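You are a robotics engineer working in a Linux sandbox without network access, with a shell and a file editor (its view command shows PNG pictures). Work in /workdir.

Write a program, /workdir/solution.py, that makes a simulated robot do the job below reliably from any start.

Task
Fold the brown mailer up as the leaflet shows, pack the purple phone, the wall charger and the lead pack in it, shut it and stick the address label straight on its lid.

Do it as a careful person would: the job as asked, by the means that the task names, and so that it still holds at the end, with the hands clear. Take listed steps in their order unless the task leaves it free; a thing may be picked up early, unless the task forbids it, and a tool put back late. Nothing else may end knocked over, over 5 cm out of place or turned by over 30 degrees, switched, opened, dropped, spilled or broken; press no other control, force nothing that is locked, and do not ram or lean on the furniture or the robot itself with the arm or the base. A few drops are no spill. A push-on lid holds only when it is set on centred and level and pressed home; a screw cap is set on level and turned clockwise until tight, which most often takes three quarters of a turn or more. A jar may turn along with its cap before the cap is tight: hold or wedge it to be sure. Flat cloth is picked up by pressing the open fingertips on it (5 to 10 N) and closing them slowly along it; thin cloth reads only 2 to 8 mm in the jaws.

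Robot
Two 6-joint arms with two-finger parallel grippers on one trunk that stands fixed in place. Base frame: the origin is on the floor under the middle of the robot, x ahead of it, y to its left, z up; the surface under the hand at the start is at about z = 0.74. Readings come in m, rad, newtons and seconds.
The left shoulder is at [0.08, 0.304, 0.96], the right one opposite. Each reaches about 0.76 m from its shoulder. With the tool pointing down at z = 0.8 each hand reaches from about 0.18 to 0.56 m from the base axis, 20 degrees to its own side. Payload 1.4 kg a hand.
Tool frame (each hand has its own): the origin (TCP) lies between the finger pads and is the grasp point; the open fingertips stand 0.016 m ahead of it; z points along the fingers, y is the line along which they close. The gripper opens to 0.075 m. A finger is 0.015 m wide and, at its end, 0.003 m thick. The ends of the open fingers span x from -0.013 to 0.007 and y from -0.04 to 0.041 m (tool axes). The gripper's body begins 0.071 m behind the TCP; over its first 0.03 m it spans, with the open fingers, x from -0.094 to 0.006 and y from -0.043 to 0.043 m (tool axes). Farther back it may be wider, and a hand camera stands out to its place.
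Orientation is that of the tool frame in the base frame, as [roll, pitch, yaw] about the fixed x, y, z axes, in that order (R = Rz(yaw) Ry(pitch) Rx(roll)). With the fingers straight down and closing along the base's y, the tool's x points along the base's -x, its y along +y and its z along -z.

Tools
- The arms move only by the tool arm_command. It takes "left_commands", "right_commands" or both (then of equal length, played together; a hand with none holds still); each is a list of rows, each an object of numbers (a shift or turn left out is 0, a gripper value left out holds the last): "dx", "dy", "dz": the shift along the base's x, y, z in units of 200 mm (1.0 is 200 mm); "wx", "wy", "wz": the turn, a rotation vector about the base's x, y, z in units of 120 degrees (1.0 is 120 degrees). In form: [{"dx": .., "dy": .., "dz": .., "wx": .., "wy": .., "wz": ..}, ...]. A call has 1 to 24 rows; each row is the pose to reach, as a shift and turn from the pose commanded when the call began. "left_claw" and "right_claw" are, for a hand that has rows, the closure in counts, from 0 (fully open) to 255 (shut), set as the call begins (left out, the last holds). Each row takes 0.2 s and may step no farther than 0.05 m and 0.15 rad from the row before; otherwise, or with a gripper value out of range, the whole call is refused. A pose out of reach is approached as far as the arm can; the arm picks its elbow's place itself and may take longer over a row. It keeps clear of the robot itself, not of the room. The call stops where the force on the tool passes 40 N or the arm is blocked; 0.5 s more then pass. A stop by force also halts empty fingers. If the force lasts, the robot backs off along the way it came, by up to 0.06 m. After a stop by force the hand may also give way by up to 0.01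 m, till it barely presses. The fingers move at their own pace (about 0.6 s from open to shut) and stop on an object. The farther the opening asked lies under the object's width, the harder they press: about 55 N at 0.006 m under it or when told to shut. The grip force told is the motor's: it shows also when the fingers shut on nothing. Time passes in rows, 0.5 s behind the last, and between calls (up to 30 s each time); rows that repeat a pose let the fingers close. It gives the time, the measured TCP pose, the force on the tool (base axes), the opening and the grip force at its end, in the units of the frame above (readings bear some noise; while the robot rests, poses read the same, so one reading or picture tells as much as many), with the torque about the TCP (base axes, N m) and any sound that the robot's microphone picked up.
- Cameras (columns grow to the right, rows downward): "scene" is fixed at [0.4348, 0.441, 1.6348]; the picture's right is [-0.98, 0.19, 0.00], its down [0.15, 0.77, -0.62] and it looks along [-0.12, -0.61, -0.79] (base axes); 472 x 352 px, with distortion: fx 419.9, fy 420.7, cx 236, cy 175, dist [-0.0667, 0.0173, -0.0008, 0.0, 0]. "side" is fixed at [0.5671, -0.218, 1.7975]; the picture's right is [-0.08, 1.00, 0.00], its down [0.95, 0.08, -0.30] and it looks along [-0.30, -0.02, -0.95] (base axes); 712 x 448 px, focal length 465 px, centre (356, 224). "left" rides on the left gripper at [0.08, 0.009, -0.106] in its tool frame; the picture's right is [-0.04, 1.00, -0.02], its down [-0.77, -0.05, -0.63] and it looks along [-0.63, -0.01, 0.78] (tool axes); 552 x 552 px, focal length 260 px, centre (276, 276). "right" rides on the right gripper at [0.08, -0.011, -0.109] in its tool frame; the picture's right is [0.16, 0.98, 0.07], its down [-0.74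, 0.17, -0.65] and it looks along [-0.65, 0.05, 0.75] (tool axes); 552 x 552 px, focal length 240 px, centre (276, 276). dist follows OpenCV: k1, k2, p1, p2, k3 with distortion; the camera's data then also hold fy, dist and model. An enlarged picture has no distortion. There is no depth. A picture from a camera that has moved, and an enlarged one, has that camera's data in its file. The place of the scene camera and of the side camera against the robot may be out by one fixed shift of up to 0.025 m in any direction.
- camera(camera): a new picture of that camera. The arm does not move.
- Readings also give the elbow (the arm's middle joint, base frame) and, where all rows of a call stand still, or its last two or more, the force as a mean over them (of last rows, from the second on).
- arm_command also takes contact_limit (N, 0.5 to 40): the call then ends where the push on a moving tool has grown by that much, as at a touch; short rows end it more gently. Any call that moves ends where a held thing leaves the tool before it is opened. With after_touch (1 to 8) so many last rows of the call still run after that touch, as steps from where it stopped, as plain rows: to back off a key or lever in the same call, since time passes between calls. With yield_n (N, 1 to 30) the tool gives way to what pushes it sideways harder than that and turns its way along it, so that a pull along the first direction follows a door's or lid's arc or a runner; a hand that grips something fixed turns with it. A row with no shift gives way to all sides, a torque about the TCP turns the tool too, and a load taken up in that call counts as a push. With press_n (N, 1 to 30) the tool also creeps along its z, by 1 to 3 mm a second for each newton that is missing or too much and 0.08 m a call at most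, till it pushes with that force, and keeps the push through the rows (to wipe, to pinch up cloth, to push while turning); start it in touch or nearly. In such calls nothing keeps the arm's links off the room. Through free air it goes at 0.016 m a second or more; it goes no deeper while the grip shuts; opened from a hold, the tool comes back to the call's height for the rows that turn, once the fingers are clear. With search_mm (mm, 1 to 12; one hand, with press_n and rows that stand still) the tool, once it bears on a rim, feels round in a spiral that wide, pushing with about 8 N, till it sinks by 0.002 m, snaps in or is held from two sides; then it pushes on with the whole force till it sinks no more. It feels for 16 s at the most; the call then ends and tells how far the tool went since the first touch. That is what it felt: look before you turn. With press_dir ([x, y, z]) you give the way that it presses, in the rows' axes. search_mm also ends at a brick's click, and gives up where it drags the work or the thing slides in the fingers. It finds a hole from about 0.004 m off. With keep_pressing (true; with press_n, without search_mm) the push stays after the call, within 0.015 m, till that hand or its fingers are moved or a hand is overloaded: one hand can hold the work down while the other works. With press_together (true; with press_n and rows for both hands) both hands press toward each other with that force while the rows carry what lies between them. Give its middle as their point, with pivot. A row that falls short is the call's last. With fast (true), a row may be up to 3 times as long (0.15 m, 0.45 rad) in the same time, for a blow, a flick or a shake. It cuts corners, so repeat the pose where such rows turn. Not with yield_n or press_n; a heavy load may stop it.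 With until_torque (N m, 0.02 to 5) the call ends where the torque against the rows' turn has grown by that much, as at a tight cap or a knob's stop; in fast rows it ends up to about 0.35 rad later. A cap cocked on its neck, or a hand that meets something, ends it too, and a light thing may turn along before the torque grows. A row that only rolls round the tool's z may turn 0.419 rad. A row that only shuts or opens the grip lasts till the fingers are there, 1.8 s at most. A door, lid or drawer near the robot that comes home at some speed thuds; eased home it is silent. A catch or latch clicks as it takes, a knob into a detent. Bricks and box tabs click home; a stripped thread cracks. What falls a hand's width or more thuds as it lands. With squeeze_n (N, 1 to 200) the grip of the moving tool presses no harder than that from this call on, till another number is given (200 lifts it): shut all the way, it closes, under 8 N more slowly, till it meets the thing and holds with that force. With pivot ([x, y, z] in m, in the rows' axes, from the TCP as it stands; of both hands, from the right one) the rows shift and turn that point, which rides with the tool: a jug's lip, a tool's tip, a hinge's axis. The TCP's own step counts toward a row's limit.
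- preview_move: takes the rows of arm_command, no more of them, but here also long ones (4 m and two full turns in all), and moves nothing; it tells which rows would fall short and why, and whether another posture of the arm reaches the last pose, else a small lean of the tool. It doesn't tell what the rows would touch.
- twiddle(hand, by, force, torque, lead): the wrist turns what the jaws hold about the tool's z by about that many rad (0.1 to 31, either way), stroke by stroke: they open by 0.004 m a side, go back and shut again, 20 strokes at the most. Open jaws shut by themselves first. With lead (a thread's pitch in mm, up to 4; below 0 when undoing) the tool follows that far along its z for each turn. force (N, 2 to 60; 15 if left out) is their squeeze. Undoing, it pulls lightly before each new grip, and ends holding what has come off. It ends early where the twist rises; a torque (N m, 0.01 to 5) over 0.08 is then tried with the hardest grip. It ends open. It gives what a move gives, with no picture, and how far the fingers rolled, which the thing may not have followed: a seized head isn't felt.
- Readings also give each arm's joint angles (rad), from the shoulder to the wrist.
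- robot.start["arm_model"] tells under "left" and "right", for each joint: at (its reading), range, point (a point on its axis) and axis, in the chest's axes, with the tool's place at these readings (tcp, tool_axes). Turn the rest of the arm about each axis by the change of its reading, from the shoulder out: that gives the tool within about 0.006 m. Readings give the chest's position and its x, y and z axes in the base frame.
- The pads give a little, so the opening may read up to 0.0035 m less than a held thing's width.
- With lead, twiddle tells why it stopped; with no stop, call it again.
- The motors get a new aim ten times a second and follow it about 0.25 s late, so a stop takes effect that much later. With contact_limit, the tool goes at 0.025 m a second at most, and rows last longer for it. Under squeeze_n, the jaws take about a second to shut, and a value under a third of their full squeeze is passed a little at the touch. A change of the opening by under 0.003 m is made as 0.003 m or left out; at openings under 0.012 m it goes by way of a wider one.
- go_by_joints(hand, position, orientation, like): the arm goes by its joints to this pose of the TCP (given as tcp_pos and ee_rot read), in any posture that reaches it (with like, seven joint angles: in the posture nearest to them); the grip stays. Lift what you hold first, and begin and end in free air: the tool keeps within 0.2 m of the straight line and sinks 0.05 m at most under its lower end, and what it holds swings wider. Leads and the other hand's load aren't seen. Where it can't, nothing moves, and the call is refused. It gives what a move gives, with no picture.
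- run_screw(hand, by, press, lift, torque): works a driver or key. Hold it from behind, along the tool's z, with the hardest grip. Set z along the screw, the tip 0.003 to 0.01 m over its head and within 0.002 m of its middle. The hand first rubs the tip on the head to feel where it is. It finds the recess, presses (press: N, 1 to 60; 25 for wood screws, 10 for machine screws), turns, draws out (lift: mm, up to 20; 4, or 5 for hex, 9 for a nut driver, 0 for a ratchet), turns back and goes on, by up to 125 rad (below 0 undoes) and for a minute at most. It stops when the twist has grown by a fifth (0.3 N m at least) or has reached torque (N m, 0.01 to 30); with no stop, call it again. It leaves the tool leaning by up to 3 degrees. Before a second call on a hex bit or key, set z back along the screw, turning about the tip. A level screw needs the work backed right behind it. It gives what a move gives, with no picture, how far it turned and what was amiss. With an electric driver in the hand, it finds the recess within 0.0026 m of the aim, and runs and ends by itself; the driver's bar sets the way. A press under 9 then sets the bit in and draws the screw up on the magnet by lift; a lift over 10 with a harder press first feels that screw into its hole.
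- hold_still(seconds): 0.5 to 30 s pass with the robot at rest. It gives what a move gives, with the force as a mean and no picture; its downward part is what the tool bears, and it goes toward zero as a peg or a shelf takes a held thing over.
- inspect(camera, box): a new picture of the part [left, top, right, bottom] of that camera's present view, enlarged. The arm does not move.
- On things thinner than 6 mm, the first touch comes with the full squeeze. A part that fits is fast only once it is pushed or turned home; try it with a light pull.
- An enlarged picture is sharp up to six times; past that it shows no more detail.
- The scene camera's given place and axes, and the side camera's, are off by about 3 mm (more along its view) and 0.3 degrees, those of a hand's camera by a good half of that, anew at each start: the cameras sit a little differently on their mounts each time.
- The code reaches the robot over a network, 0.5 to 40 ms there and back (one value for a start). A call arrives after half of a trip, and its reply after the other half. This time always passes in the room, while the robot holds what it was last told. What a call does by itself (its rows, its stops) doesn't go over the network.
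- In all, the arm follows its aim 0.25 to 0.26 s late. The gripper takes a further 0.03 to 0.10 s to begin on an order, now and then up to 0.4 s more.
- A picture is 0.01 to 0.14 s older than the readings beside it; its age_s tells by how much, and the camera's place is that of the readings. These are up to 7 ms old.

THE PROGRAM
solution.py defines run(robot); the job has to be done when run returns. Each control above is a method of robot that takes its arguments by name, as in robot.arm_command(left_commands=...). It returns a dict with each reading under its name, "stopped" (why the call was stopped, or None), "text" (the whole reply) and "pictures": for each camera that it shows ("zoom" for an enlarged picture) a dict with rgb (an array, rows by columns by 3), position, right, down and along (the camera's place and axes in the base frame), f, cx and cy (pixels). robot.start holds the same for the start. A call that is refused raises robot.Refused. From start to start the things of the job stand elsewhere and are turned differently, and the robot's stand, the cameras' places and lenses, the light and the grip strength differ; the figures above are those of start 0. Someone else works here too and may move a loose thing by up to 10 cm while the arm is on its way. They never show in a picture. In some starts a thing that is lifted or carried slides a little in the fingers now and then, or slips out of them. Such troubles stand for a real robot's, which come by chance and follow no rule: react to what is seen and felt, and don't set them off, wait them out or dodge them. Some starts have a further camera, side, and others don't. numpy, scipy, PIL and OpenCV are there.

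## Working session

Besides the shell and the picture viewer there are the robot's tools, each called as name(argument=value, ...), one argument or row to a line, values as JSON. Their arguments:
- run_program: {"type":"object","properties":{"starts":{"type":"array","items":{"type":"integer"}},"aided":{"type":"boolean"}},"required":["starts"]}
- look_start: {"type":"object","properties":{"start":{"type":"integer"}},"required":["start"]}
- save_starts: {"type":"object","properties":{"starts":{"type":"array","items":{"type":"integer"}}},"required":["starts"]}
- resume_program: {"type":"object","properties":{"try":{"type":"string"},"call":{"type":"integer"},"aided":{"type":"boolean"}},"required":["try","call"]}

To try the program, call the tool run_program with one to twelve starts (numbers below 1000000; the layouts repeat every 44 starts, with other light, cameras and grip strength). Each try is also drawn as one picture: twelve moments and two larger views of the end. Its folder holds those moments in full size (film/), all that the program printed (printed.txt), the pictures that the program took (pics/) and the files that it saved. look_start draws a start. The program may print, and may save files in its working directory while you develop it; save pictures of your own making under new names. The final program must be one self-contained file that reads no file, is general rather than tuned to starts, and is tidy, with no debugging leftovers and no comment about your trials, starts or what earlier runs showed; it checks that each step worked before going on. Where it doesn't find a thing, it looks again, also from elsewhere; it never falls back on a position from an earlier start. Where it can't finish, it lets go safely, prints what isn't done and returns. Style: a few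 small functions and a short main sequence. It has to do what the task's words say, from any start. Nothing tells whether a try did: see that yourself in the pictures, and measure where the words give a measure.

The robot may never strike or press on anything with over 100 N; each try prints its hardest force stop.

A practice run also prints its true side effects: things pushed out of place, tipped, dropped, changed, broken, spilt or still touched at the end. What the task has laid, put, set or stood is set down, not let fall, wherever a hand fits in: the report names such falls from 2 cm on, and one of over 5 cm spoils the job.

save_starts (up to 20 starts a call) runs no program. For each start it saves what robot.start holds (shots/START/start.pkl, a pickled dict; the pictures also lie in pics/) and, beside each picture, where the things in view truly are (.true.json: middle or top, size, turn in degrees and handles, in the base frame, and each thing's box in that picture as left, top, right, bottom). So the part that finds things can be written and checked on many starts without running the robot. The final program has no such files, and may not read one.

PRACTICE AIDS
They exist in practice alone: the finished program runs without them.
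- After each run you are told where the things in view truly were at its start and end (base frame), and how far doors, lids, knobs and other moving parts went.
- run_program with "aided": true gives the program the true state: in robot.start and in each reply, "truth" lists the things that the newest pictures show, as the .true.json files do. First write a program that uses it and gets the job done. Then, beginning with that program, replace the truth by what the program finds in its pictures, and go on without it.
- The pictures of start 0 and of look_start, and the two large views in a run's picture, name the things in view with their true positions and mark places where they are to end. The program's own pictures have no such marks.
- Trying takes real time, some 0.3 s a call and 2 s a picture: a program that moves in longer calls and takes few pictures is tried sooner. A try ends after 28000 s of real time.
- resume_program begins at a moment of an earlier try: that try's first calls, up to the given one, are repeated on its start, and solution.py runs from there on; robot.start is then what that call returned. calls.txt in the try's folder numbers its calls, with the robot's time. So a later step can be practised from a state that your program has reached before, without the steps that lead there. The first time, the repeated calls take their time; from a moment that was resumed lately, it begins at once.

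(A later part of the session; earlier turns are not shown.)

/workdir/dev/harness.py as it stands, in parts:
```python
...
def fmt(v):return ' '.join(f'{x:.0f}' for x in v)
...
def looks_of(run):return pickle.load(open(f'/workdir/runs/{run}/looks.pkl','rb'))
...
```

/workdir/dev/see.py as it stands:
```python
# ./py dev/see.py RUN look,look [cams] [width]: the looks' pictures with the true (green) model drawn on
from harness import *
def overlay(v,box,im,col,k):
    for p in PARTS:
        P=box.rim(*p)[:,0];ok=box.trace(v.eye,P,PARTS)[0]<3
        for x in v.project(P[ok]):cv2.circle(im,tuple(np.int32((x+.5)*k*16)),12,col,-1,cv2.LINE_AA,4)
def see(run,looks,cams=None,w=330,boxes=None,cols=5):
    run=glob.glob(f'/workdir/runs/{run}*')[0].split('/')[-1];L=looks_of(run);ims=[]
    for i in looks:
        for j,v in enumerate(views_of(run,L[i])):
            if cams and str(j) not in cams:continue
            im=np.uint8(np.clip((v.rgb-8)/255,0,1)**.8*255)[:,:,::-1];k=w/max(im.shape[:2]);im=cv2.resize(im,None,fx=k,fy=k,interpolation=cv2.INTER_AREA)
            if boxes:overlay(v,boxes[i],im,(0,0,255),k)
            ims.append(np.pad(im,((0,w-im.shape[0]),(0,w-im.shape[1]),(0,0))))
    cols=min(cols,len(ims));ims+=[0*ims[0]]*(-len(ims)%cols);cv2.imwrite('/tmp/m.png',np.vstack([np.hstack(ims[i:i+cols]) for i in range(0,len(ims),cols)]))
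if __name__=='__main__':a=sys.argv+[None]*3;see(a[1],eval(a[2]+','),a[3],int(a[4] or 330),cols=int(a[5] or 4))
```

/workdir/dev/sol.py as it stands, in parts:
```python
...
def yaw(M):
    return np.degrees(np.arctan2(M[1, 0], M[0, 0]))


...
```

run_program(
  starts=[48,55,60,61],
  aided=true,
)

```text
start 48: the program ran to its end; ended at 578 s after 449 calls; force stops 1, the hardest at 40 N; side effects: none; picture: runs/101_start48/film.png
truly, at the start (base frame, m): brown mailer middle [0.408, -0.012, 0.735], turned -110.0 degrees; purple phone middle [0.622, 0.203, 0.742], turned -127.0 degrees; brown mailer inside top [0.412, -0.013, 0.736], turned -110.0 degrees; wall charger middle [0.33, 0.228, 0.742], turned -94.0 degrees; lead pack middle [0.555, 0.292, 0.742], turned -172.0 degrees; address label middle [0.488, -0.35, 0.809], turned -110.0 degrees; brown mailer right front ear middle [0.289, -0.089, 0.735], turned to -0.0 degrees (shut 90.0, open 0.0); brown mailer right outer wall middle [0.366, -0.127, 0.735], turned to -0.0 degrees (shut 90.0, open 0.0); brown mailer right wall top middle [0.355, -0.158, 0.735], turned to 0.0 degrees (shut 90.0, open 0.0); brown mailer front wall middle [0.327, 0.017, 0.735], turned to 0.0 degrees (shut 90.0, open 0.0); brown mailer right inner wall middle [0.344, -0.189, 0.735], turned to 0.0 degrees (shut 90.0, open 0.0); brown mailer right back ear middle [0.45, -0.148, 0.735], turned to 0.0 degrees (shut 90.0, open 0.0); brown mailer back wall middle [0.49, -0.042, 0.735], turned to -0.0 degrees (shut 90.0, open 0.0); brown mailer left front ear middle [0.366, 0.123, 0.735], turned to -0.0 degrees (shut 90.0, open 0.0); brown mailer left outer wall middle [0.45, 0.103, 0.735], turned to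 -0.0 degrees (shut 90.0, open 0.0); brown mailer right lid wing middle [0.536, -0.171, 0.735], turned to 0.0 degrees (shut 90.0, open 0.0)
truly, at the end (base frame, m): brown mailer middle [0.37, 0.059, 0.735], turned -133.0 degrees; purple phone middle [0.622, 0.203, 0.742], turned -127.0 degrees; brown mailer inside top [0.372, 0.056, 0.736], turned -133.0 degrees; wall charger middle [0.283, 0.282, 0.742], turned 84.0 degrees; lead pack middle [0.555, 0.292, 0.742], turned -172.0 degrees; address label middle [0.488, -0.35, 0.809], turned -110.0 degrees; brown mailer right lid wing middle [0.369, -0.084, 0.847], turned to -1.4 degrees (shut 90.0, open 0.0); brown mailer left inner wall middle [0.441, 0.137, 0.806], turned to 65.7 degrees (shut 90.0, open 0.0); brown mailer tuck flap middle [0.46, -0.024, 0.923], turned to 0.0 degrees (shut 90.0, open 0.0); brown mailer left front ear middle [0.405, 0.148, 0.767], turned to 87.1 degrees (shut 90.0, open 0.0); brown mailer front wall middle [0.326, 0.099, 0.766], turned to 84.9 degrees (shut 90.0, open 0.0); brown mailer left wall top middle [0.457, 0.155, 0.786], turned to 27.1 degrees (shut 90.0, open 0.0); brown mailer right back ear middle [0.339, -0.066, 0.764], turned to 9.2 degrees (shut 90.0, open 0.0); brown mailer left outer wall middle [0.444, 0.14, 0.76], turned to 51.6 degrees (shut 90.0, open 0.0); brown mailer left lid wing middle [0.512, 0.072, 0.846], turned to -2.7 degrees (shut 90.0, open 0.0); brown mailer lid middle [0.439, -0.005, 0.846], turned to -0.6 degrees (shut 90.0, open 0.0)
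truly, parts that move: brown mailer right front ear turns from 90 (shut) to 0 (open) degrees: -0 at the start, -13.8 to -0 on the way, -1 at the end; brown mailer right outer wall turns from 90 (shut) to 0 (open) degrees: -0 at the start, -0 to 1.9 on the way, 0.5 at the end; brown mailer right wall top turns from 90 (shut) to 0 (open) degrees: 0 at the start, 0 to 1.8 on the way, 0.8 at the end; brown mailer front wall turns from 90 (shut) to 0 (open) degrees: 0 at the start, 0 to 147.6 on the way, 84.9 at the end; brown mailer right inner wall turns from 90 (shut) to 0 (open) degrees: 0 at the start, -0.1 to 1.5 on the way, 0.8 at the end; brown mailer right back ear turns from 90 (shut) to 0 (open) degrees: 0 at the start, -3.6 to 23.4 on the way, 9.2 at the end; brown mailer back wall turns from 90 (shut) to 0 (open) degrees: -0 at the start, -1.3 to 147.2 on the way, 70.9 at the end; brown mailer left front ear turns from 90 (shut) to 0 (open) degrees: -0 at the start, -13.8 to 152.4 on the way, 87.1 at the end

start 55: the program ran to its end; ended at 955 s after 697 calls; force stops 0; side effects: none; picture: runs/101_start55/film.png
truly, at the start (base frame, m): brown mailer middle [0.359, 0.011, 0.737], turned -104.0 degrees; purple phone middle [0.565, 0.163, 0.743], turned -110.0 degrees; brown mailer inside top [0.363, 0.01, 0.738], turned -104.0 degrees; wall charger middle [0.393, 0.301, 0.744], turned -59.0 degrees; lead pack middle [0.562, 0.266, 0.744], turned -141.0 degrees; address label middle [0.444, -0.293, 0.811], turned -117.0 degrees; brown mailer right outer wall middle [0.329, -0.107, 0.737], turned to -0.0 degrees (shut 90.0, open 0.0); brown mailer right wall top middle [0.321, -0.139, 0.737], turned to 0.0 degrees (shut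 90.0, open 0.0); brown mailer right front ear middle [0.249, -0.078, 0.737], turned to -0.0 degrees (shut 90.0, open 0.0); brown mailer right inner wall middle [0.313, -0.171, 0.737], turned to 0.0 degrees (shut 90.0, open 0.0); brown mailer right back ear middle [0.414, -0.12, 0.737], turned to 0.0 degrees (shut 90.0, open 0.0); brown mailer front wall middle [0.275, 0.032, 0.737], turned to 0.0 degrees (shut 90.0, open 0.0); brown mailer back wall middle [0.444, -0.01, 0.737], turned to -0.0 degrees (shut 90.0, open 0.0); brown mailer left inner wall middle [0.405, 0.193, 0.737], turned to 0.0 degrees (shut 90.0, open 0.0); brown mailer left front ear middle [0.304, 0.142, 0.737], turned to -0.0 degrees (shut 90.0, open 0.0); brown mailer left wall top middle [0.397, 0.162, 0.737], turned to 0.0 degrees (shut 90.0, open 0.0)
truly, at the end (base frame, m): brown mailer middle [0.377, 0.003, 0.737], turned -98.0 degrees; purple phone middle [0.364, 0.006, 0.745], turned 171.0 degrees; brown mailer inside top [0.381, 0.003, 0.738], turned -98.0 degrees; wall charger middle [0.363, -0.002, 0.777], turned -98.0 degrees; lead pack middle [0.365, 0.01, 0.761], turned 83.0 degrees; address label middle [0.373, -0.023, 0.798], turned -97.0 degrees; blue lead middle [0.32, -0.521, 0.738]; label feeder middle [0.48, -0.312, 0.773], turned -117.0 degrees; blue phone plug middle [0.43, -0.507, 0.74], turned -97.0 degrees; blue usb plug middle [0.423, -0.563, 0.74], turned -97.0 degrees; black lead middle [0.304, -0.634, 0.738]; black banana plug middle [0.418, -0.621, 0.741], turned -97.0 degrees; brown mailer right wall top middle [0.364, -0.085, 0.799], turned to 88.4 degrees (shut 90.0, open 0.0); brown mailer left wall top middle [0.389, 0.091, 0.799], turned to 90.3 degrees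 (shut 90.0, open 0.0); brown mailer left front ear middle [0.357, 0.095, 0.767], turned to 89.5 degrees (shut 90.0, open 0.0); brown mailer right outer wall middle [0.364, -0.087, 0.768], turned to 89.6 degrees (shut 90.0, open 0.0)
truly, parts that move: brown mailer right outer wall turns from 90 (shut) to 0 (open) degrees: -0 at the start, -0 to 90.4 on the way, 89.6 at the end; brown mailer right wall top turns from 90 (shut) to 0 (open) degrees: 0 at the start, 0 to 103.6 on the way, 88.4 at the end; brown mailer right front ear turns from 90 (shut) to 0 (open) degrees: -0 at the start, -17 to 152.1 on the way, 89.5 at the end; brown mailer right inner wall turns from 90 (shut) to 0 (open) degrees: 0 at the start, -0.1 to 95.7 on the way, 91.6 at the end; brown mailer right back ear turns from 90 (shut) to 0 (open) degrees: 0 at the start, -5.6 to 150 on the way, 89.5 at the end; brown mailer front wall turns from 90 (shut) to 0 (open) degrees: 0 at the start, 0 to 148.7 on the way, 89.2 at the end; brown mailer back wall turns from 90 (shut) to 0 (open) degrees: -0 at the start, -1.9 to 148.1 on the way, 91.2 at the end; brown mailer left inner wall turns from 90 (shut) to 0 (open) degrees: 0 at the start, -0.1 to 96.1 on the way, 89.1 at the end

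start 60: the program ran to its end; ended at 897 s after 684 calls; force stops 2, the hardest at 40 N; side effects: none; picture: runs/101_start60/film.png
truly, at the start (base frame, m): brown mailer middle [0.43, -0.046, 0.751], turned -129.0 degrees; purple phone middle [0.489, 0.18, 0.757], turned -90.0 degrees; brown mailer inside top [0.433, -0.048, 0.752], turned -129.0 degrees; wall charger middle [0.45, 0.298, 0.758], turned 83.0 degrees; lead pack middle [0.369, 0.274, 0.758], turned 91.0 degrees; address label middle [0.555, -0.362, 0.825], turned -76.0 degrees; brown mailer right front ear middle [0.292, -0.08, 0.751], turned to -0.0 degrees (shut 90.0, open 0.0); brown mailer right outer wall middle [0.353, -0.141, 0.751], turned to -0.0 degrees (shut 90.0, open 0.0); brown mailer right wall top middle [0.332, -0.167, 0.751], turned to -0.0 degrees (shut 90.0, open 0.0); brown mailer right inner wall middle [0.312, -0.192, 0.751], turned to -0.0 degrees (shut 90.0, open 0.0); brown mailer front wall middle [0.362, 0.009, 0.751], turned to 0.0 degrees (shut 90.0, open 0.0); brown mailer right back ear middle [0.425, -0.187, 0.751], turned to -0.0 degrees (shut 90.0, open 0.0); brown mailer back wall middle [0.497, -0.1, 0.751], turned to -0.0 degrees (shut 90.0, open 0.0); brown mailer right lid wing middle [0.499, -0.237, 0.751], turned to 0.0 degrees (shut 90.0, open 0.0); brown mailer left front ear middle [0.434, 0.096, 0.751], turned to 0.0 degrees (shut 90.0, open 0.0); brown mailer left outer wall middle [0.506, 0.049, 0.751], turned to 0.0 degrees (shut 90.0, open 0.0)
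truly, at the end (base frame, m): brown mailer middle [0.4, 0.026, 0.751], turned -91.0 degrees; purple phone middle [0.385, 0.029, 0.759], turned -2.0 degrees; brown mailer inside top [0.404, 0.026, 0.752], turned -91.0 degrees; wall charger middle [0.386, 0.036, 0.791], turned 87.0 degrees; lead pack middle [0.385, 0.031, 0.775], turned -91.0 degrees; address label middle [0.402, -0.006, 0.812], turned -90.0 degrees; blue lead middle [0.446, -0.515, 0.752]; brown mailer left wall top middle [0.402, 0.114, 0.813], turned to 88.5 degrees (shut 90.0, open 0.0); blue phone plug middle [0.549, -0.473, 0.754], turned -82.0 degrees; brown mailer left front ear middle [0.37, 0.115, 0.781], turned to 89.5 degrees (shut 90.0, open 0.0); label feeder middle [0.595, -0.352, 0.787], turned -76.0 degrees; brown mailer left outer wall middle [0.402, 0.117, 0.782], turned to 89.6 degrees (shut 90.0, open 0.0); black lead middle [0.46, -0.628, 0.752]; brown mailer left inner wall middle [0.402, 0.112, 0.782], turned to 90.9 degrees (shut 90.0, open 0.0); brown mailer left lid wing middle [0.401, 0.106, 0.787], turned to 94.1 degrees (shut 90.0, open 0.0); blue usb plug middle [0.557, -0.528, 0.754], turned -82.0 degrees
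truly, parts that move: brown mailer right front ear turns from 90 (shut) to 0 (open) degrees: -0 at the start, -13.6 to 152.6 on the way, 89.5 at the end; brown mailer right outer wall turns from 90 (shut) to 0 (open) degrees: -0 at the start, -0 to 90.4 on the way, 89.6 at the end; brown mailer right wall top turns from 90 (shut) to 0 (open) degrees: -0 at the start, -0.1 to 104 on the way, 88.2 at the end; brown mailer right inner wall turns from 90 (shut) to 0 (open) degrees: -0 at the start, -0 to 94.8 on the way, 91.9 at the end; brown mailer front wall turns from 90 (shut) to 0 (open) degrees: 0 at the start, 0 to 147.5 on the way, 89.2 at the end; brown mailer right back ear turns from 90 (shut) to 0 (open) degrees: -0 at the start, -3.5 to 151.7 on the way, 89.5 at the end; brown mailer back wall turns from 90 (shut) to 0 (open) degrees: -0 at the start, -1.8 to 147.2 on the way, 91.2 at the end; brown mailer right lid wing turns from 90 (shut) to 0 (open) degrees: 0 at the start, -1.9 to 158.9 on the way, 89 at the end

start 61: the program ran to its end; ended at 849 s after 586 calls; force stops 0; side effects: none; picture: runs/101_start61/film.png
truly, at the start (base frame, m): brown mailer middle [0.371, 0.044, 0.733], turned -80.0 degrees; purple phone middle [0.529, 0.235, 0.741], turned 54.0 degrees; brown mailer inside top [0.375, 0.045, 0.734], turned -80.0 degrees; wall charger middle [0.369, 0.293, 0.74], turned 158.0 degrees; lead pack middle [0.546, 0.323, 0.74], turned 58.0 degrees; address label middle [0.62, -0.244, 0.807], turned -120.0 degrees; blue lead middle [0.397, -0.524, 0.734]; blue phone plug middle [0.502, -0.488, 0.736], turned -85.0 degrees; brown mailer left inner wall middle [0.339, 0.229, 0.733], turned to 0.0 degrees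 (shut 90.0, open 0.0); blue usb plug middle [0.507, -0.544, 0.736], turned -85.0 degrees; brown mailer left wall top middle [0.345, 0.197, 0.733], turned to 0.0 degrees (shut 90.0, open 0.0); brown mailer left outer wall middle [0.351, 0.164, 0.733], turned to 0.0 degrees (shut 90.0, open 0.0); black lead middle [0.404, -0.638, 0.734]; brown mailer left front ear middle [0.268, 0.141, 0.733], turned to -0.0 degrees (shut 90.0, open 0.0); black banana plug middle [0.513, -0.601, 0.737], turned -85.0 degrees; brown mailer left back ear middle [0.436, 0.17, 0.733], turned to 0.0 degrees (shut 90.0, open 0.0)
truly, at the end (base frame, m): brown mailer middle [0.474, -0.022, 0.733], turned -33.0 degrees; purple phone middle [0.609, 0.291, 0.739], turned 154.0 degrees; brown mailer inside top [0.476, -0.018, 0.734], turned -33.0 degrees; wall charger middle [0.372, 0.315, 0.74], turned -176.0 degrees; lead pack middle [0.546, 0.323, 0.74], turned 58.0 degrees; address label middle [0.619, -0.244, 0.807], turned -120.0 degrees; brown mailer left lid wing middle [0.416, 0.083, 0.851], turned to -6.7 degrees (shut 90.0, open 0.0); brown mailer tuck flap middle [0.503, 0.022, 0.932], turned to 0.0 degrees (shut 90.0, open 0.0); brown mailer left wall top middle [0.4, 0.027, 0.795], turned to 88.3 degrees (shut 90.0, open 0.0); brown mailer left back ear middle [0.417, 0.052, 0.762], turned to 89.5 degrees (shut 90.0, open 0.0); brown mailer lid middle [0.504, 0.023, 0.85], turned to 0.4 degrees (shut 90.0, open 0.0); brown mailer front wall middle [0.443, -0.07, 0.763], turned to 87.2 degrees (shut 90.0, open 0.0); brown mailer left outer wall middle [0.398, 0.028, 0.764], turned to 89.6 degrees (shut 90.0, open 0.0); brown mailer left inner wall middle [0.402, 0.025, 0.764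], turned to 91.1 degrees (shut 90.0, open 0.0); brown mailer left front ear middle [0.382, -0.001, 0.763], turned to 89.5 degrees (shut 90.0, open 0.0); brown mailer right front ear middle [0.536, -0.133, 0.762], turned to -5.4 degrees (shut 90.0, open 0.0)
truly, parts that move: brown mailer left inner wall turns from 90 (shut) to 0 (open) degrees: 0 at the start, 0 to 108 on the way, 91.1 at the end; brown mailer left wall top turns from 90 (shut) to 0 (open) degrees: 0 at the start, 0 to 103.5 on the way, 88.3 at the end; brown mailer left outer wall turns from 90 (shut) to 0 (open) degrees: 0 at the start, -0.4 to 90.4 on the way, 89.6 at the end; brown mailer left front ear turns from 90 (shut) to 0 (open) degrees: -0 at the start, -18.2 to 154.4 on the way, 89.5 at the end; brown mailer left back ear turns from 90 (shut) to 0 (open) degrees: 0 at the start, -27.3 to 146.5 on the way, 89.5 at the end; brown mailer right inner wall turns from 90 (shut) to 0 (open) degrees: -0 at the start, -0 to 1.1 on the way, 1 at the end; brown mailer right front ear turns from 90 (shut) to 0 (open) degrees: -0 at the start, -18.2 to -0 on the way, -5.4 at the end; brown mailer right wall top turns from 90 (shut) to 0 (open) degrees: -0 at the start, -0 to 1.3 on the way, 1 at the end
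```

```bash
cd /workdir; ./last
```

```text
## 101_start48: prep#56 raise_fron#204 raise_back#244 raise_fron#354 raise_back#354 raise_fron#378 raise_back#378 raise_fron#402 raise_back#402 raise_fron#425 raise_back#425 JOBS#449 
  ! stopped in row 1 (right hand): the force on the tool passed its limit at 40 N (the readings are from after the stop); the commande
TROUBLE in raise_front_wall 119 Trouble: stopped in row 1 (right hand): the force on the tool passed its limit at 40 N (the readings are from after th
NEAR 299 hold_back/take_back_3 -4
TROUBLE in fold_left_side 339 Trouble: the left side wall does not stay rolled in
  ! reach: row 15 (row 15: the arm would meet the robot's body; short by 0.015 m and 0.035 rad)
TROUBLE in fold_left_side 368 Trouble: right hand out of reach, approached as far as the arm can: row 15 (row 15: the arm would meet the robot's body;
  ! reach: row 1 (row 1: the arm would meet the robot's body; short by 0.005 m and 0.017 rad)
  ! reach: row 15 (row 15: the arm would meet the robot's body; short by 0.016 m and 0.035 rad)
TROUBLE in fold_left_side 392 Trouble: right hand out of reach, approached as far as the arm can: row 15 (row 15: the arm would meet the robot's body;
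  ! reach: row 1 (row 1: the arm would meet the robot's body; short by 0.005 m and 0.017 rad)
  ! reach: row 15 (row 15: the arm would meet the robot's body; short by 0.015 m and 0.035 rad)
TROUBLE in fold_left_side 416 Trouble: right hand out of reach, approached as far as the arm can: row 15 (row 15: the arm would meet the robot's body;
  ! reach: row 15 (row 15: the arm would meet the robot's body; short by 0.015 m and 0.035 rad)
TROUBLE in fold_left_side 439 Trouble: right hand out of reach, approached as far as the arm can: row 15 (row 15: the arm would meet the robot's body;
GAVE UP folding the mailer
END t578 phone -277 86 7 6 | pack -297 -24 7 -39 | charg -104 -216 7 -143 | label 219 365 74 23 | 85 71 -1 0 -1 87 9 83 -1 -3 0 52 1 27 1 66
## 101_start55: prep#56 raise_fron#177 raise_back#227 fold_left_#327 fold_right#406 pack#539 fold_wings#592 fold_tuck#614 shut_lid#647 stick_labe#691 JOBS#691 
NEAR 284 hold_back/take_back_3 1
TROUBLE in pack 500 Trouble: the charger could not be put aside
END t954 phone -1 -13 8 -91 | pack -5 -13 24 -179 | charg 7 -13 40 0 | label 26 -0 61 1 | 89 91 91 89 90 90 90 90 96 96 90 90 88 90 92 89
## 101_start60: prep#56 raise_fron#260 raise_back#300 fold_left_#401 fold_right#482 pack#542 fold_wings#578 fold_tuck#600 shut_lid#633 stick_labe#678 JOBS#678 
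  ! stopped in row 1 (right hand): the force on the tool passed its limit at 40 N (the readings are from after the stop); the commande
TROUBLE in raise_front_wall 162 Trouble: stopped in row 1 (right hand): the force on the tool passed its limit at 40 N (the readings are from after th
  ! stopped in row 1 (right hand): the force on the tool passed its limit at 40 N (the readings are from after the stop); the commande
TROUBLE in raise_front_wall 190 Trouble: stopped in row 1 (right hand): the force on the tool passed its limit at 40 N (the readings are from after th
NEAR 355 hold_back/take_back_3 3
END t896 phone -3 -15 8 89 | pack -5 -15 24 -0 | charg -10 -14 40 178 | label 32 3 61 1 | 89 91 91 89 90 90 90 90 89 94 90 90 88 88 92 91
## 101_start61: prep#56 raise_fron#207 raise_back#257 raise_fron#370 raise_back#370 fold_left_#405 raise_fron#461 raise_back#461 fold_left_#461 raise_fron#497 raise_back#497 fold_left_#497 JOBS#586 
  ! reach: row 4 (row 4: the arm would meet the robot's body; short by 0.008 m and 0.017 rad)
TROUBLE in fold_left_side 358 Trouble: left hand out of reach, approached as far as the arm can: row 4 (row 4: the arm would meet the robot's body; sh
  ! reach: row 1 (row 1: the arm would meet the robot's body; short by 0.008 m and 0.0 rad)
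While letting go: left hand out of reach, approached as far as the arm can: row 1 (row 1: the arm would meet the robot's body; short by 0.008 m and 0.
NEAR 428 fold_righ/fold_ear6 -10
NEAR 430 fold_righ/fold_ear7 -10
NEAR 437 fold_righ/fold_ear6 -9
NEAR 439 fold_righ/fold_ear7 -10
NEAR 446 fold_righ/fold_ear6 -10
NEAR 448 fold_righ/fold_ear7 -11
TROUBLE in fold_right_side 449 Trouble: a right ear does not stay in
TROUBLE in fold_right_side 485 Trouble: the right hand is 183 mm short of its goal
  ! reach: row 7 (row 7: the arm would meet the robot's body; short by 0.007 m and 0.017 rad)
TROUBLE in fold_right_side 528 Trouble: right hand out of reach, approached as far as the arm can: row 7 (row 7: the arm would meet the robot's body; 
Trouble: the flat mailer was not found
Trouble: the flat mailer was not found
GAVE UP folding the mailer
END t849 phone -57 336 6 -173 | pack -128 329 7 91 | charg -269 227 7 -143 | label 243 -107 74 -87 | 87 91 0 0 -5 90 -3 90 1 -7 0 90 1 88 1 91
```

View /workdir/runs/101_start55/film.png

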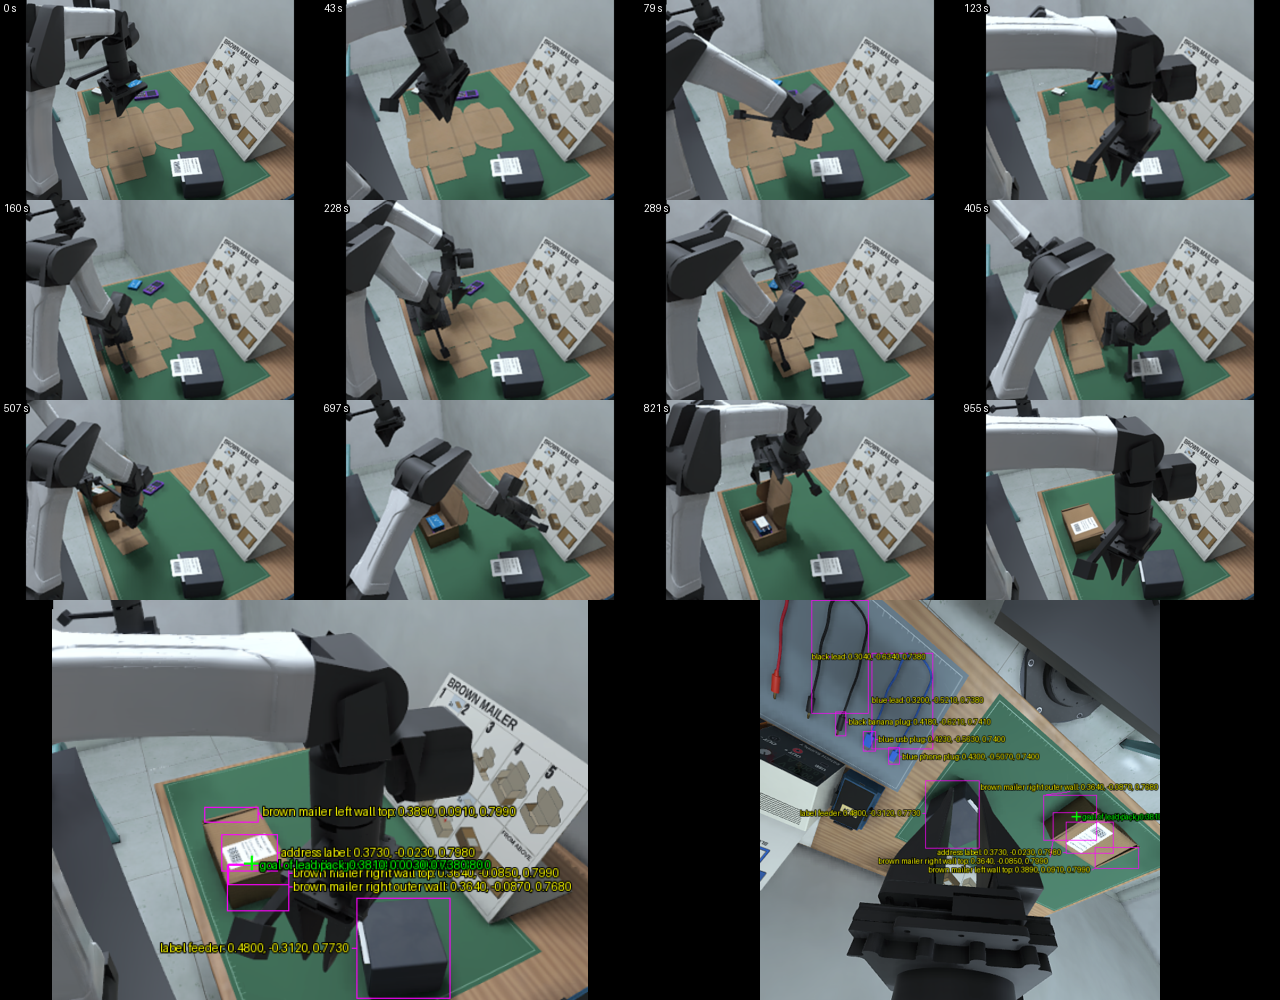

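```bash
cd /workdir; ./last 48 275 370
```

```text
#277 fold_ear9 LOOK35 [390 -1 -90] : e0 -1 0 li-7 q0.75 ~
#279 lift_side_5 [390 -6 -90 t7] F=82 |r g2/58 f0 -1 2 p60 -59 43
#280 lift_side_6 |l g0/45 f-1 0 0 p-200 -5 -4
#281 lift_side_7 [382 -6 -91] lo=10 lt=8 li=7 |r g2/58 f-5 3 -19 p57 -59 42
#282 lift_side_8 [382 -5 -91] lo=49 |l g0/44 f0 -1 0 p-159 3 87
#283 lift_side_9 lbe=89 lo=89 |l g66/0 f-1 -1 2 p-118 1 91
#284 lift_side_10 F=92 lfe=90 lbe=97 lt=51 li=23 |r g2/58 f-3 1 -15 p58 -54 43|l g66/0 f0 0 -2 p-85 1 72
#285 lift_side_13 |r g2/58 f-3 2 -10 p57 -54 44
#289 lift_side_14 LOOK36 [382 -5 -91] : e0 -0 1 lfe-5 q0.86 ~
#290 steer5 [392 22 -94] F=89 |l g66/0 f0 -1 -1 p-82 3 72|r g2/58 f0 1 -2 p55 -57 44
#294 steer8 LOOK37 [392 22 -94] : e-0 1 -0 lfe+11 q0.88 ~
#295 hold_back_4 |r g2/58 f1 0 1 p55 -58 44
#296 hold_back_4 [391 22 -94] |r g30/0 f-2 1 -3 p58 -56 44
#297 hold_back_4 |r g30/0 f0 -1 0 p92 -53 77
NEAR 299 hold_back/take_back_3 -4
#303 take_back_3 LOOK38 [391 22 -94] : e1 -0 -0 lfe+14 q0.87 ~
#304 take_back_4 |r g50/0 f-10 0 -1 p145 98 62
#305 take_back_5 |r g0/40 f-9 0 -1 p144 98 61
#306 hold_back_8 [382 31 -100] rbe=10 li=28 |r g0/40 f-1 0 -1 p129 73 17
#310 hold_back_9 LOOK39 [382 31 -100] : e-1 1 0 lfe+13 q0.85 ~
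#311 hold_back_8 [374 39 -108] |r g0/40 f-1 0 -1 p127 75 15
#315 hold_back_9 LOOK40 [374 39 -108] : e0 0 1 lfe+13 lt-8 li+7 q0.85 ~
#316 hold_back_8 [366 51 -121] rbe=3 li=32 |r g0/40 f1 0 1 p127 84 9
#320 hold_back_9 LOOK41 [366 51 -121] : e0 -0 0 lfe+11 lt-5 q0.83 ~
#321 hold_back_8 [356 58 -129] rbe=11 |r g0/40 f1 -1 2 p129 80 10
#325 hold_back_9 LOOK42 [356 58 -129] : e0 0 0 lfe+12 rbe-13 q0.79 ~
#326 roll_in8 [355 65 -133] F=86 rbe=2 lbe=90 lt=29 li=85 |l g50/1 f0 -1 -2 p-70 9 49
#327 roll_in8 [356 66 -133] lt=21 li=102 |l g50/1 f-1 4 -10 p-68 9 37
 ! stopped in row 4 (left hand): the held thing left the tool
#329 roll_in8 [366 55 -132] rbe=12 li=107 |l g36/5 f-1 2 -8 p-76 8 44
#330 roll_in8 [369 52 -132] lfe=100 rbe=16 lbe=93 lt=16 li=110 |l g32/29 f-2 5 -11 p-76 8 46
#331 roll_in8 [370 50 -132] rbe=20 |l g26/54 f-4 9 -15 p-77 8 49
#332 roll_in8 [368 50 -131] lfe=94 lt=20 li=117 |l g20/48 f-3 7 -13 p-81 8 49
#333 roll_in9 [370 50 -131] lfe=90 lbe=89 li=108 |l g24/7 f-3 4 -10 p-81 8 51
#334 roll_in10 [372 49 -132] |l g26/8 f-3 4 -14 p-80 8 51
#335 roll_in11 [372 48 -131] lfe=98 lbe=92 lt=16 li=113 |l g18/57 f-3 9 -16 p-82 8 54
#336 roll_in12 [373 47 -132] rbe=23 |l g17/35 f-1 7 -8 p-82 7 57
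#337 roll_in12 [371 53 -134] lfe=89 rbe=10 lbe=89 lt=25 li=90 |l g31/1 f0 -1 0 p-80 11 58
#338 roll_in12 |l g31/0 f0 1 -2 p-80 11 58
#339 roll_in13 [366 54 -132] lbe=83 lo=52 li=66 |l g31/0 f0 -1 1 p-85 -14 88
#343 roll_in14 LOOK43 [366 54 -132] : e-0 1 0 lfe+13 lbe+9 lt+8 li-11 q0.81 ~
TROUBLE in fold_left_side 339 Trouble: the left side wall does not stay rolled in
#344 let_go4 |l g31/0 f0 0 0 p-86 -16 87
#345 let_go4 |l g44/0 f0 -1 1 p-84 -15 87
#346 let_go4 |l g44/0 f0 -1 1 p-82 -42 127
#347 let_go4 [366 55 -132] |r g0/40 f1 0 1 p129 79 11
#348 let_go4 [369 60 -133] |r g30/0 f0 0 0 p134 81 11
#349 let_go4 |r g30/0 f3 -1 3 p170 82 43
#351 let_go4 go B=71 |l g20/0 f0 0 1 p-85 -188 284
#358 take_stock6 LOOK44 [369 60 -133] : e-1 1 1 q0.76 ~
#362 take_stock9 LOOK45 [369 60 -133] : e-1 1 1 li-5 q0.75 ~
#366 ITEM47 phone 0.56 e-1 2 -1
#366 ITEM48 lead 0.80 e0 -0 -1
#366 ITEM49 charg 0.93 e8 -0 1
== #354 raise_front_wall t472 [369 60 -133] 
== #354 raise_back_wall t472 [369 60 -133] 
 ! reach: row 15 (row 15: the arm would meet the robot's body; short by 0.015 m and 0.035 rad)
TROUBLE in fold_left_side 368 Trouble: right hand out of reach, approached as far as the arm can: row 15 (row 15: the arm would meet the robot's body; short by 0.015 m an
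#369 let_go4 |l g20/0 f0 0 -1 p-85 -188 284
#370 let_go4 |l g33/0 f0 0 0 p-85 -187 283
```

```bash
cd /workdir && ./last 61 335 428 | cut -c1-140
```

```text
#336 roll_in8 [385 1 -85] lfe=91 lbe=93 lt=84 li=86 |l g16/4 f0 0 0 p-85 2 25
 ! stopped in row 4 (left hand): the held thing left the tool
#338 roll_in8 [385 3 -86] lbe=90 lt=74 li=104 |l g10/0 f0 -1 2 p-88 1 26
#339 roll_in9 [386 2 -86] li=108 |l g7/7 f0 0 0 p-89 0 26
#340 roll_in10 [385 2 -85] lt=81 li=99 |l g10/9 f0 0 -4 p-89 2 26
#341 roll_in11 [386 3 -86] li=96 |l g13/0 f0 -1 2 p-89 -4 22
#342 roll_in12 |l g13/0 f0 -1 2 p-90 -4 21
#343 roll_in12 [385 3 -86] |l g30/0 f0 1 -1 p-90 -5 21
#344 roll_in12 |l g30/0 f0 0 1 p-90 -5 21
#345 roll_in13 |l g30/0 f0 -1 0 p-83 0 90
#349 roll_in14 LOOK39 [385 3 -86] : e1 0 1 lfe+25 lbe-4 lo+6 lt+6 li-7 q0.68 ~B88
#350 click_in7 |l g0/46 f0 0 1 p-90 -1 72
#351 click_in8 |l g0/46 f0 1 -3 p-101 -22 45
#352 click_in9 |l g0/46 f0 1 -1 p-85 -2 89
#353 click_in7 |l g0/46 f0 0 0 p-89 15 73
#354 click_in8 |l g0/46 f0 1 -1 p-108 -16 36
#355 click_in9 |l g0/46 f0 1 -1 p-87 13 90
#356 click_in7 |l g0/47 f0 1 -1 p-88 -17 71
 ! reach: row 4 (row 4: the arm would meet the robot's body; short by 0.008 m and 0.017 rad)
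#358 click_in8 |l g0/46 f0 0 0 p-104 -40 43
TROUBLE in fold_left_side 358 Trouble: left hand out of reach, approached as far as the arm can: row 4 (row 4: the arm would meet the robot'
#359 let_go4 |l g0/46 f0 0 1 p-104 -40 43
#360 let_go4 [386 1 -84] |l g30/0 f1 1 -1 p-112 -39 42
 ! reach: row 1 (row 1: the arm would meet the robot's body; short by 0.008 m and 0.0 rad)
#362 let_go4 [385 -0 -84] |l g30/0 f0 0 0 p-112 -39 45
While letting go: left hand out of reach, approached as far as the arm can: row 1 (row 1: the arm would meet the robot's body; short by 0.00
#363 let_go4 |r g1/60 f0 0 0 p119 60 30
#364 let_go4 [384 -0 -83] |r g30/0 f0 0 0 p120 58 31
#365 let_go4 |r g30/0 f-1 -1 0 p162 60 59
#367 let_go4 go B=91 |l g30/0 f0 0 1 p-260 -62 289
#374 take_stock6 LOOK40 [384 -0 -83] : e0 1 0 lfe-6 lbe-5 li-5 q0.74 ~
#378 take_stock9 LOOK41 [384 -0 -83] : e0 1 0 lfe-7 lbe-5 lt+4 li-5 q0.73 ~
#382 ITEM43 phone 0.39 e1 -6 1
#382 ITEM44 lead 0.52 e-0 -6 1
#382 ITEM45 charg 0.70 e-7 0 1
== #370 raise_front_wall t495 [384 -0 -83] 
== #370 raise_back_wall t495 [384 -0 -83] 
#387 hold7 LOOK46 [384 -0 -83] : e1 1 0 q0.77 ~lfe82
#388 hold8 |r g40/0 f1 0 1 p55 -59 45
#389 hold9 [384 -0 -84] |r g1/60 f1 0 1 p55 -57 45
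#390 hold12 [399 -1 -85] |r g1/60 f0 0 0 p55 -57 46
#391 hold13 [398 -2 -85] |r g1/60 f0 0 -11 p57 -56 44
#395 hold14 LOOK47 [398 -2 -85] : e1 2 0 lfe-7 q0.74 ~lbe85 lt90 li89
#397 click_in7 |l g0/46 f0 0 0 p-89 0 73
#398 click_in8 |l g0/46 f0 0 -1 p-105 -23 42
#399 click_in9 |l g0/46 f0 0 0 p-88 0 90
#400 click_in7 lt=84 |l g0/46 f0 -1 1 p-90 15 71
 ! heard: click, click
#401 click_in8 lt=88 li=91 |l g0/46 f0 1 -12 p-90 10 63
#402 click_in9 |l g0/46 f0 0 -1 p-89 15 91
#403 fold_left_11 [399 -2 -86] |r g1/60 f1 0 0 p56 -56 44
#404 fold_left_11 |r g30/0 f0 0 0 p58 -56 43
#405 fold_left_11 |r g30/0 f0 0 0 p94 -54 77
== #405 fold_left_side t535 [399 -2 -86] 
#411 hold7 LOOK48 [399 -2 -86] : e0 1 1 q0.76 ~
#412 hold8 [412 -46 -84] |l g40/0 f-2 -1 0 p-99 -58 50
#413 hold9 |l g0/46 f0 0 0 p-105 -65 44
#414 hold12 |l g0/46 f-1 0 1 p-108 -74 42
#415 hold13 |l g0/45 f2 1 -2 p-145 -102 9
#419 hold14 LOOK49 [412 -46 -84] : e1 0 0 q0.78 ~
#421 lean_lid_b4 [437 -52 -71 t15] |r g0/40 f0 0 0 p66 85 123
#422 lean_lid_b5 [443 -54 -65] |r g0/41 f0 -1 1 p47 3 158
#426 lean_lid_b6 LOOK50 [443 -54 -65] : e1 1 1 q0.72 ~rt4
NEAR 428 fold_righ/fold_ear6 -10
NEAR 430 fold_righ/fold_ear7 -10
```

```bash
cd /workdir && ./last 48 112 119 | cut -c1-140;  ./last 60 157 162 | cut -c1-140; ./last 60 186 190 | cut -c1-140; echo; for s in 48 55 60 61; do grep -E 'lift_front(9|10|11|14)' runs/101_start$s/log.txt | sed -E 's,^(#[0-9]+) [a-z_]*/lift_front,\1 ,; s/ +/ /g; s/\[[-0-9 t]*\] //; s/: e.*//; s/LOOK[0-9]*//' | tr '\n' ' ' | sed -E 's/#[0-9]+ 9 /\n/g; s/#[0-9]+ 1[014] //g'; echo; done
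```

```text
#116 lift_front4 LOOK13 [375 5 -97] : e0 1 0 q0.86 ~
#117 lift_front6 |r g74/0 f0 0 -1 p50 -86 11
#118 lift_front7 |r g74/0 f-1 0 -15 p56 -88 -1
 ! stopped in row 1 (right hand): the force on the tool passed its limit at 40 N (the readings are from after the stop); the commande
#119 lift_front9 |r g58/4 f0 0 0 p54 -86 2
TROUBLE in raise_front_wall 119 Trouble: stopped in row 1 (right hand): the force on the tool passed its limit at 40 N (the readings are fro
#159 lift_front4 LOOK17 [401 -5 -100] : e1 0 -1 q0.81 ~
#160 lift_front6 |r g75/0 f0 0 0 p49 -87 11
#161 lift_front7 |r g75/0 f-2 1 -18 p52 -93 -1
 ! stopped in row 1 (right hand): the force on the tool passed its limit at 40 N (the readings are from after the stop); the commande
#162 lift_front9 [399 -5 -100] |r g54/4 f0 0 0 p52 -85 2
TROUBLE in raise_front_wall 162 Trouble: stopped in row 1 (right hand): the force on the tool passed its limit at 40 N (the readings are fro
#187 lift_front4 LOOK24 [400 -5 -100] : e-0 1 -1 q0.80 ~
#188 lift_front6 |r g75/0 f-2 1 -2 p49 -86 11
#189 lift_front7 |r g75/0 f0 1 -13 p53 -93 -1
 ! stopped in row 1 (right hand): the force on the tool passed its limit at 40 N (the readings are from after the stop); the commande
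#190 lift_front9 [397 -5 -101] F=26 |r g54/5 f0 0 0 p53 -84 2
TROUBLE in raise_front_wall 190 Trouble: stopped in row 1 (right hand): the force on the tool passed its limit at 40 N (the readings are fro


|r g65/4 f-1 0 -15 p56 -85 -1 |r g65/4 f0 0 -13 p55 -85 1 F=7 |r g60/0 f-1 0 -13 p53 -73 21   
|r g58/4 f0 0 0 p54 -86 2 
|r g59/8 f0 0 -13 p55 -89 -0 |r g59/7 f-1 0 -14 p55 -88 1 F=50 |r g57/12 f-1 0 -13 p54 -76 21   
F=30 |r g53/2 f0 0 -13 p54 -85 -1 |r g53/2 f0 -1 -12 p55 -83 0 F=73 |r g52/0 f0 0 -12 p54 -71 18   

|r g65/6 f-2 0 -16 p58 -82 -0 |r g65/6 f1 -1 -11 p57 -83 0 F=44 |r g60/1 f-1 0 -13 p54 -73 22   
|r g56/6 f-2 -1 -16 p58 -83 -0 |r g56/6 f0 -1 -12 p56 -83 1 |r g54/0 f0 -1 -11 p54 -74 18   
|r g54/10 f-1 0 -14 p54 -84 -0 F=25 |r g54/9 f0 -1 -11 p55 -83 1 F=67 |r g54/4 f0 0 -12 p53 -72 19   

|r g65/7 f-1 1 -15 p52 -91 -1 |r g65/7 f1 0 -11 p52 -90 0 F=6 |r g59/0 f-1 0 -13 p52 -75 20   
|r g60/10 f-2 1 -16 p54 -93 -1 |r g60/10 f0 0 -12 p54 -92 1 F=49 |r g57/1 f0 1 -12 p54 -77 20   
|r g54/4 f0 0 0 p52 -85 2 
F=26 |r g54/5 f0 0 0 p53 -84 2 
|r g54/14 f-1 1 -15 p54 -89 -1 F=29 |r g54/12 f-2 1 -17 p54 -89 1 F=69 |r g52/5 f0 0 -11 p54 -74 18   

|r g65/3 f-1 0 -14 p53 -82 1 |r g65/2 f0 -1 -12 p53 -82 2 |r g60/0 f1 -2 -13 p45 -55 20   
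|r g64/2 f-1 0 -14 p53 -84 1 |r g64/0 f0 0 -12 p53 -84 2 F=7 |r g60/0 f0 -1 -13 p48 -64 21   
|r g59/6 f-1 0 -16 p54 -83 1 F=9 |r g59/5 f-1 0 -15 p54 -83 2 F=49 |r g58/6 f1 0 -13 p49 -74 22   
|r g54/8 f-1 -1 -13 p55 -81 1 F=28 |r g54/8 f0 -1 -12 p55 -81 2 F=70 |r g53/0 f0 0 -12 p53 -71 19   
```

```bash
cd /workdir && ./last 55 440 540 | grep -vE 'let_go' | cut -c1-120 | head -60
```

```text
#440 carry19 |l g63/0 f0 0 0 p-1 1 2
#441 carry20 |l g63/0 f0 0 1 p1 5 94
#446 pack9 LOOK49 [363 42 -92] : e-1 -0 0 q0.77 ~
#453 ITEM50 lead 0.36 e-1 4 -2
#454 carry8 |l g75/0 f0 0 0 p-232 187 4
#455 carry11 |l g48/11 f0 0 1 p-232 188 4
#456 carry13 |l g47/10 f0 -1 2 p-233 189 38
#459 carry17 |l g47/10 f0 1 -2 p-4 0 21
#460 carry19 |l g61/0 f0 0 -1 p-3 1 19
#461 carry20 |l g61/0 f0 0 0 p-2 5 93
#469 ITEM51 charg 0.57 e568 316 -34
#474 ITEM52 charg 0.61 e-532 -432 -46
#479 ITEM53 charg 0.51 e-450 -480 -52
#484 ITEM54 charg 0.58 e576 372 -40
#489 ITEM55 charg 0.53 e-444 -398 -43
#494 ITEM56 charg 0.61 e574 372 -40
#499 ITEM57 charg 0.53 e-444 -396 -43
#504 ITEM58 charg 0.62 e574 373 -40
TROUBLE in pack 500 Trouble: the charger could not be put aside
#516 take_stock6 LOOK59 [363 42 -92] : e-1 -0 0 q0.80 ~
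#520 ITEM61 charg 0.65 e-10 1 2
#524 pack9 LOOK62 [363 42 -92] : e-1 -0 0 q0.79 ~
#530 ITEM63 charg 0.63 e10 2 -1
#531 carry8 |l g75/0 f0 0 -2 p-271 10 6
#532 carry11 |l g44/0 f0 0 0 p-271 11 5
#533 carry11 |l g34/9 f0 0 0 p-270 10 4
#534 carry13 |l g34/9 f0 -1 1 p-270 14 38
#537 carry17 |l g34/9 f0 1 -2 p-2 1 37
#538 carry19 |l g48/0 f0 0 0 p-1 2 34
#539 carry20 |l g48/0 f0 0 0 p0 4 93
== #539 pack t733 [363 42 -92] 
```

```bash
cd /workdir && grep -nE 'ITEM|moved [pwl]|carry|rake' runs/101_start55/log.txt | sed -E 's/ +/ /g' | cut -c1-110 | head -42; ./py - <<'E'
from harness import *
L=looks_of('101_start55')
for i,l in enumerate(L):
    if l['kind']=='item' and l['name']=='charger':print(i,l['call'],fmt(l['pose'][:3,3]),yaw(l['pose']).round())
E
./py dev/see.py 101_start55 51,52 0123 400 4
```

```text
6:#64 ITEM5 phone 0.65 e-1 0 -0
7:#64 ITEM6 lead 0.78 e1 -2 1
8:#64 ITEM7 charg 0.68 e571 368 -39
11:#70 ITEM8 phone 0.55 e-3 -2 -0
12:#71 park/carry8 |l g75/0 f0 0 -1 p-195 160 6
13:#72 park/carry11 |l g48/13 f0 0 0 p-196 160 5
14:#73 park/carry13 |l g48/13 f0 -1 1 p-195 159 35
15:#75 park/carry17 |l g48/11 f0 1 -2 p-244 211 4
16:#76 park/carry19 |l g62/0 f0 1 -2 p-245 211 6
17:#77 park/carry20 |l g62/0 f0 1 -2 p-246 217 40
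206:#415 ITEM46 phone 0.54 e-2 3 -0
207:#416 park/carry8 |l g75/0 f0 0 -1 p-164 253 5
208:#417 park/carry11 |l g48/14 f0 0 -1 p-164 259 8
209:#418 park/carry13 |l g48/11 f0 1 -1 p-165 253 33
210:#420 park/carry17 |l g48/9 f1 2 -9 p-214 65 16
211:#421 park/carry19 |l g62/0 f0 -1 0 p-215 51 2
212:#422 park/carry20 |l g62/0 f0 0 0 p-215 53 39
214:#432 ITEM48 phone 0.43 e-2 0 1
215:#433 pack/carry8 |l g75/0 f0 0 0 p-209 54 3
216:#434 pack/carry11 |l g49/13 f0 0 1 p-207 54 2
217:#435 pack/carry13 |l g49/13 f0 0 2 p-208 58 35
218:#439 pack/carry17 |l g49/12 f0 0 0 p-2 -1 3
219:#440 pack/carry19 |l g63/0 f0 0 0 p-1 1 2
220:#441 pack/carry20 |l g63/0 f0 0 1 p1 5 94
222:#453 ITEM50 lead 0.36 e-1 4 -2
223:#454 pack/carry8 |l g75/0 f0 0 0 p-232 187 4
224:#455 pack/carry11 |l g48/11 f0 0 1 p-232 188 4
225:#456 pack/carry13 |l g47/10 f0 -1 2 p-233 189 38
226:#459 pack/carry17 |l g47/10 f0 1 -2 p-4 0 21
227:#460 pack/carry19 |l g61/0 f0 0 -1 p-3 1 19
228:#461 pack/carry20 |l g61/0 f0 0 0 p-2 5 93
229:#469 ITEM51 charg 0.57 e568 316 -34
230:#474 ITEM52 charg 0.61 e-532 -432 -46
231:#479 ITEM53 charg 0.51 e-450 -480 -52
232:#484 ITEM54 charg 0.58 e576 372 -40
233:#489 ITEM55 charg 0.53 e-444 -398 -43
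234:#494 ITEM56 charg 0.61 e574 372 -40
235:#499 ITEM57 charg 0.53 e-444 -396 -43
236:#504 ITEM58 charg 0.62 e574 373 -40
245:#520 ITEM61 charg 0.65 e-10 1 2
247:#530 ITEM63 charg 0.63 e10 2 -1
248:#531 pack/carry8 |l g75/0 f0 0 -2 p-271 10 6
7 64 679 -317 748 82.0
51 469 686 -275 748 88.0
52 474 681 -317 748 -104.0
53 479 687 -284 748 -110.0
54 484 679 -319 748 82.0
55 489 696 -208 748 -101.0
56 494 679 -317 748 82.0
57 499 694 -208 748 -101.0
58 504 679 -317 748 82.0
61 520 385 312 748 124.0
63 530 384 311 748 -59.0
```

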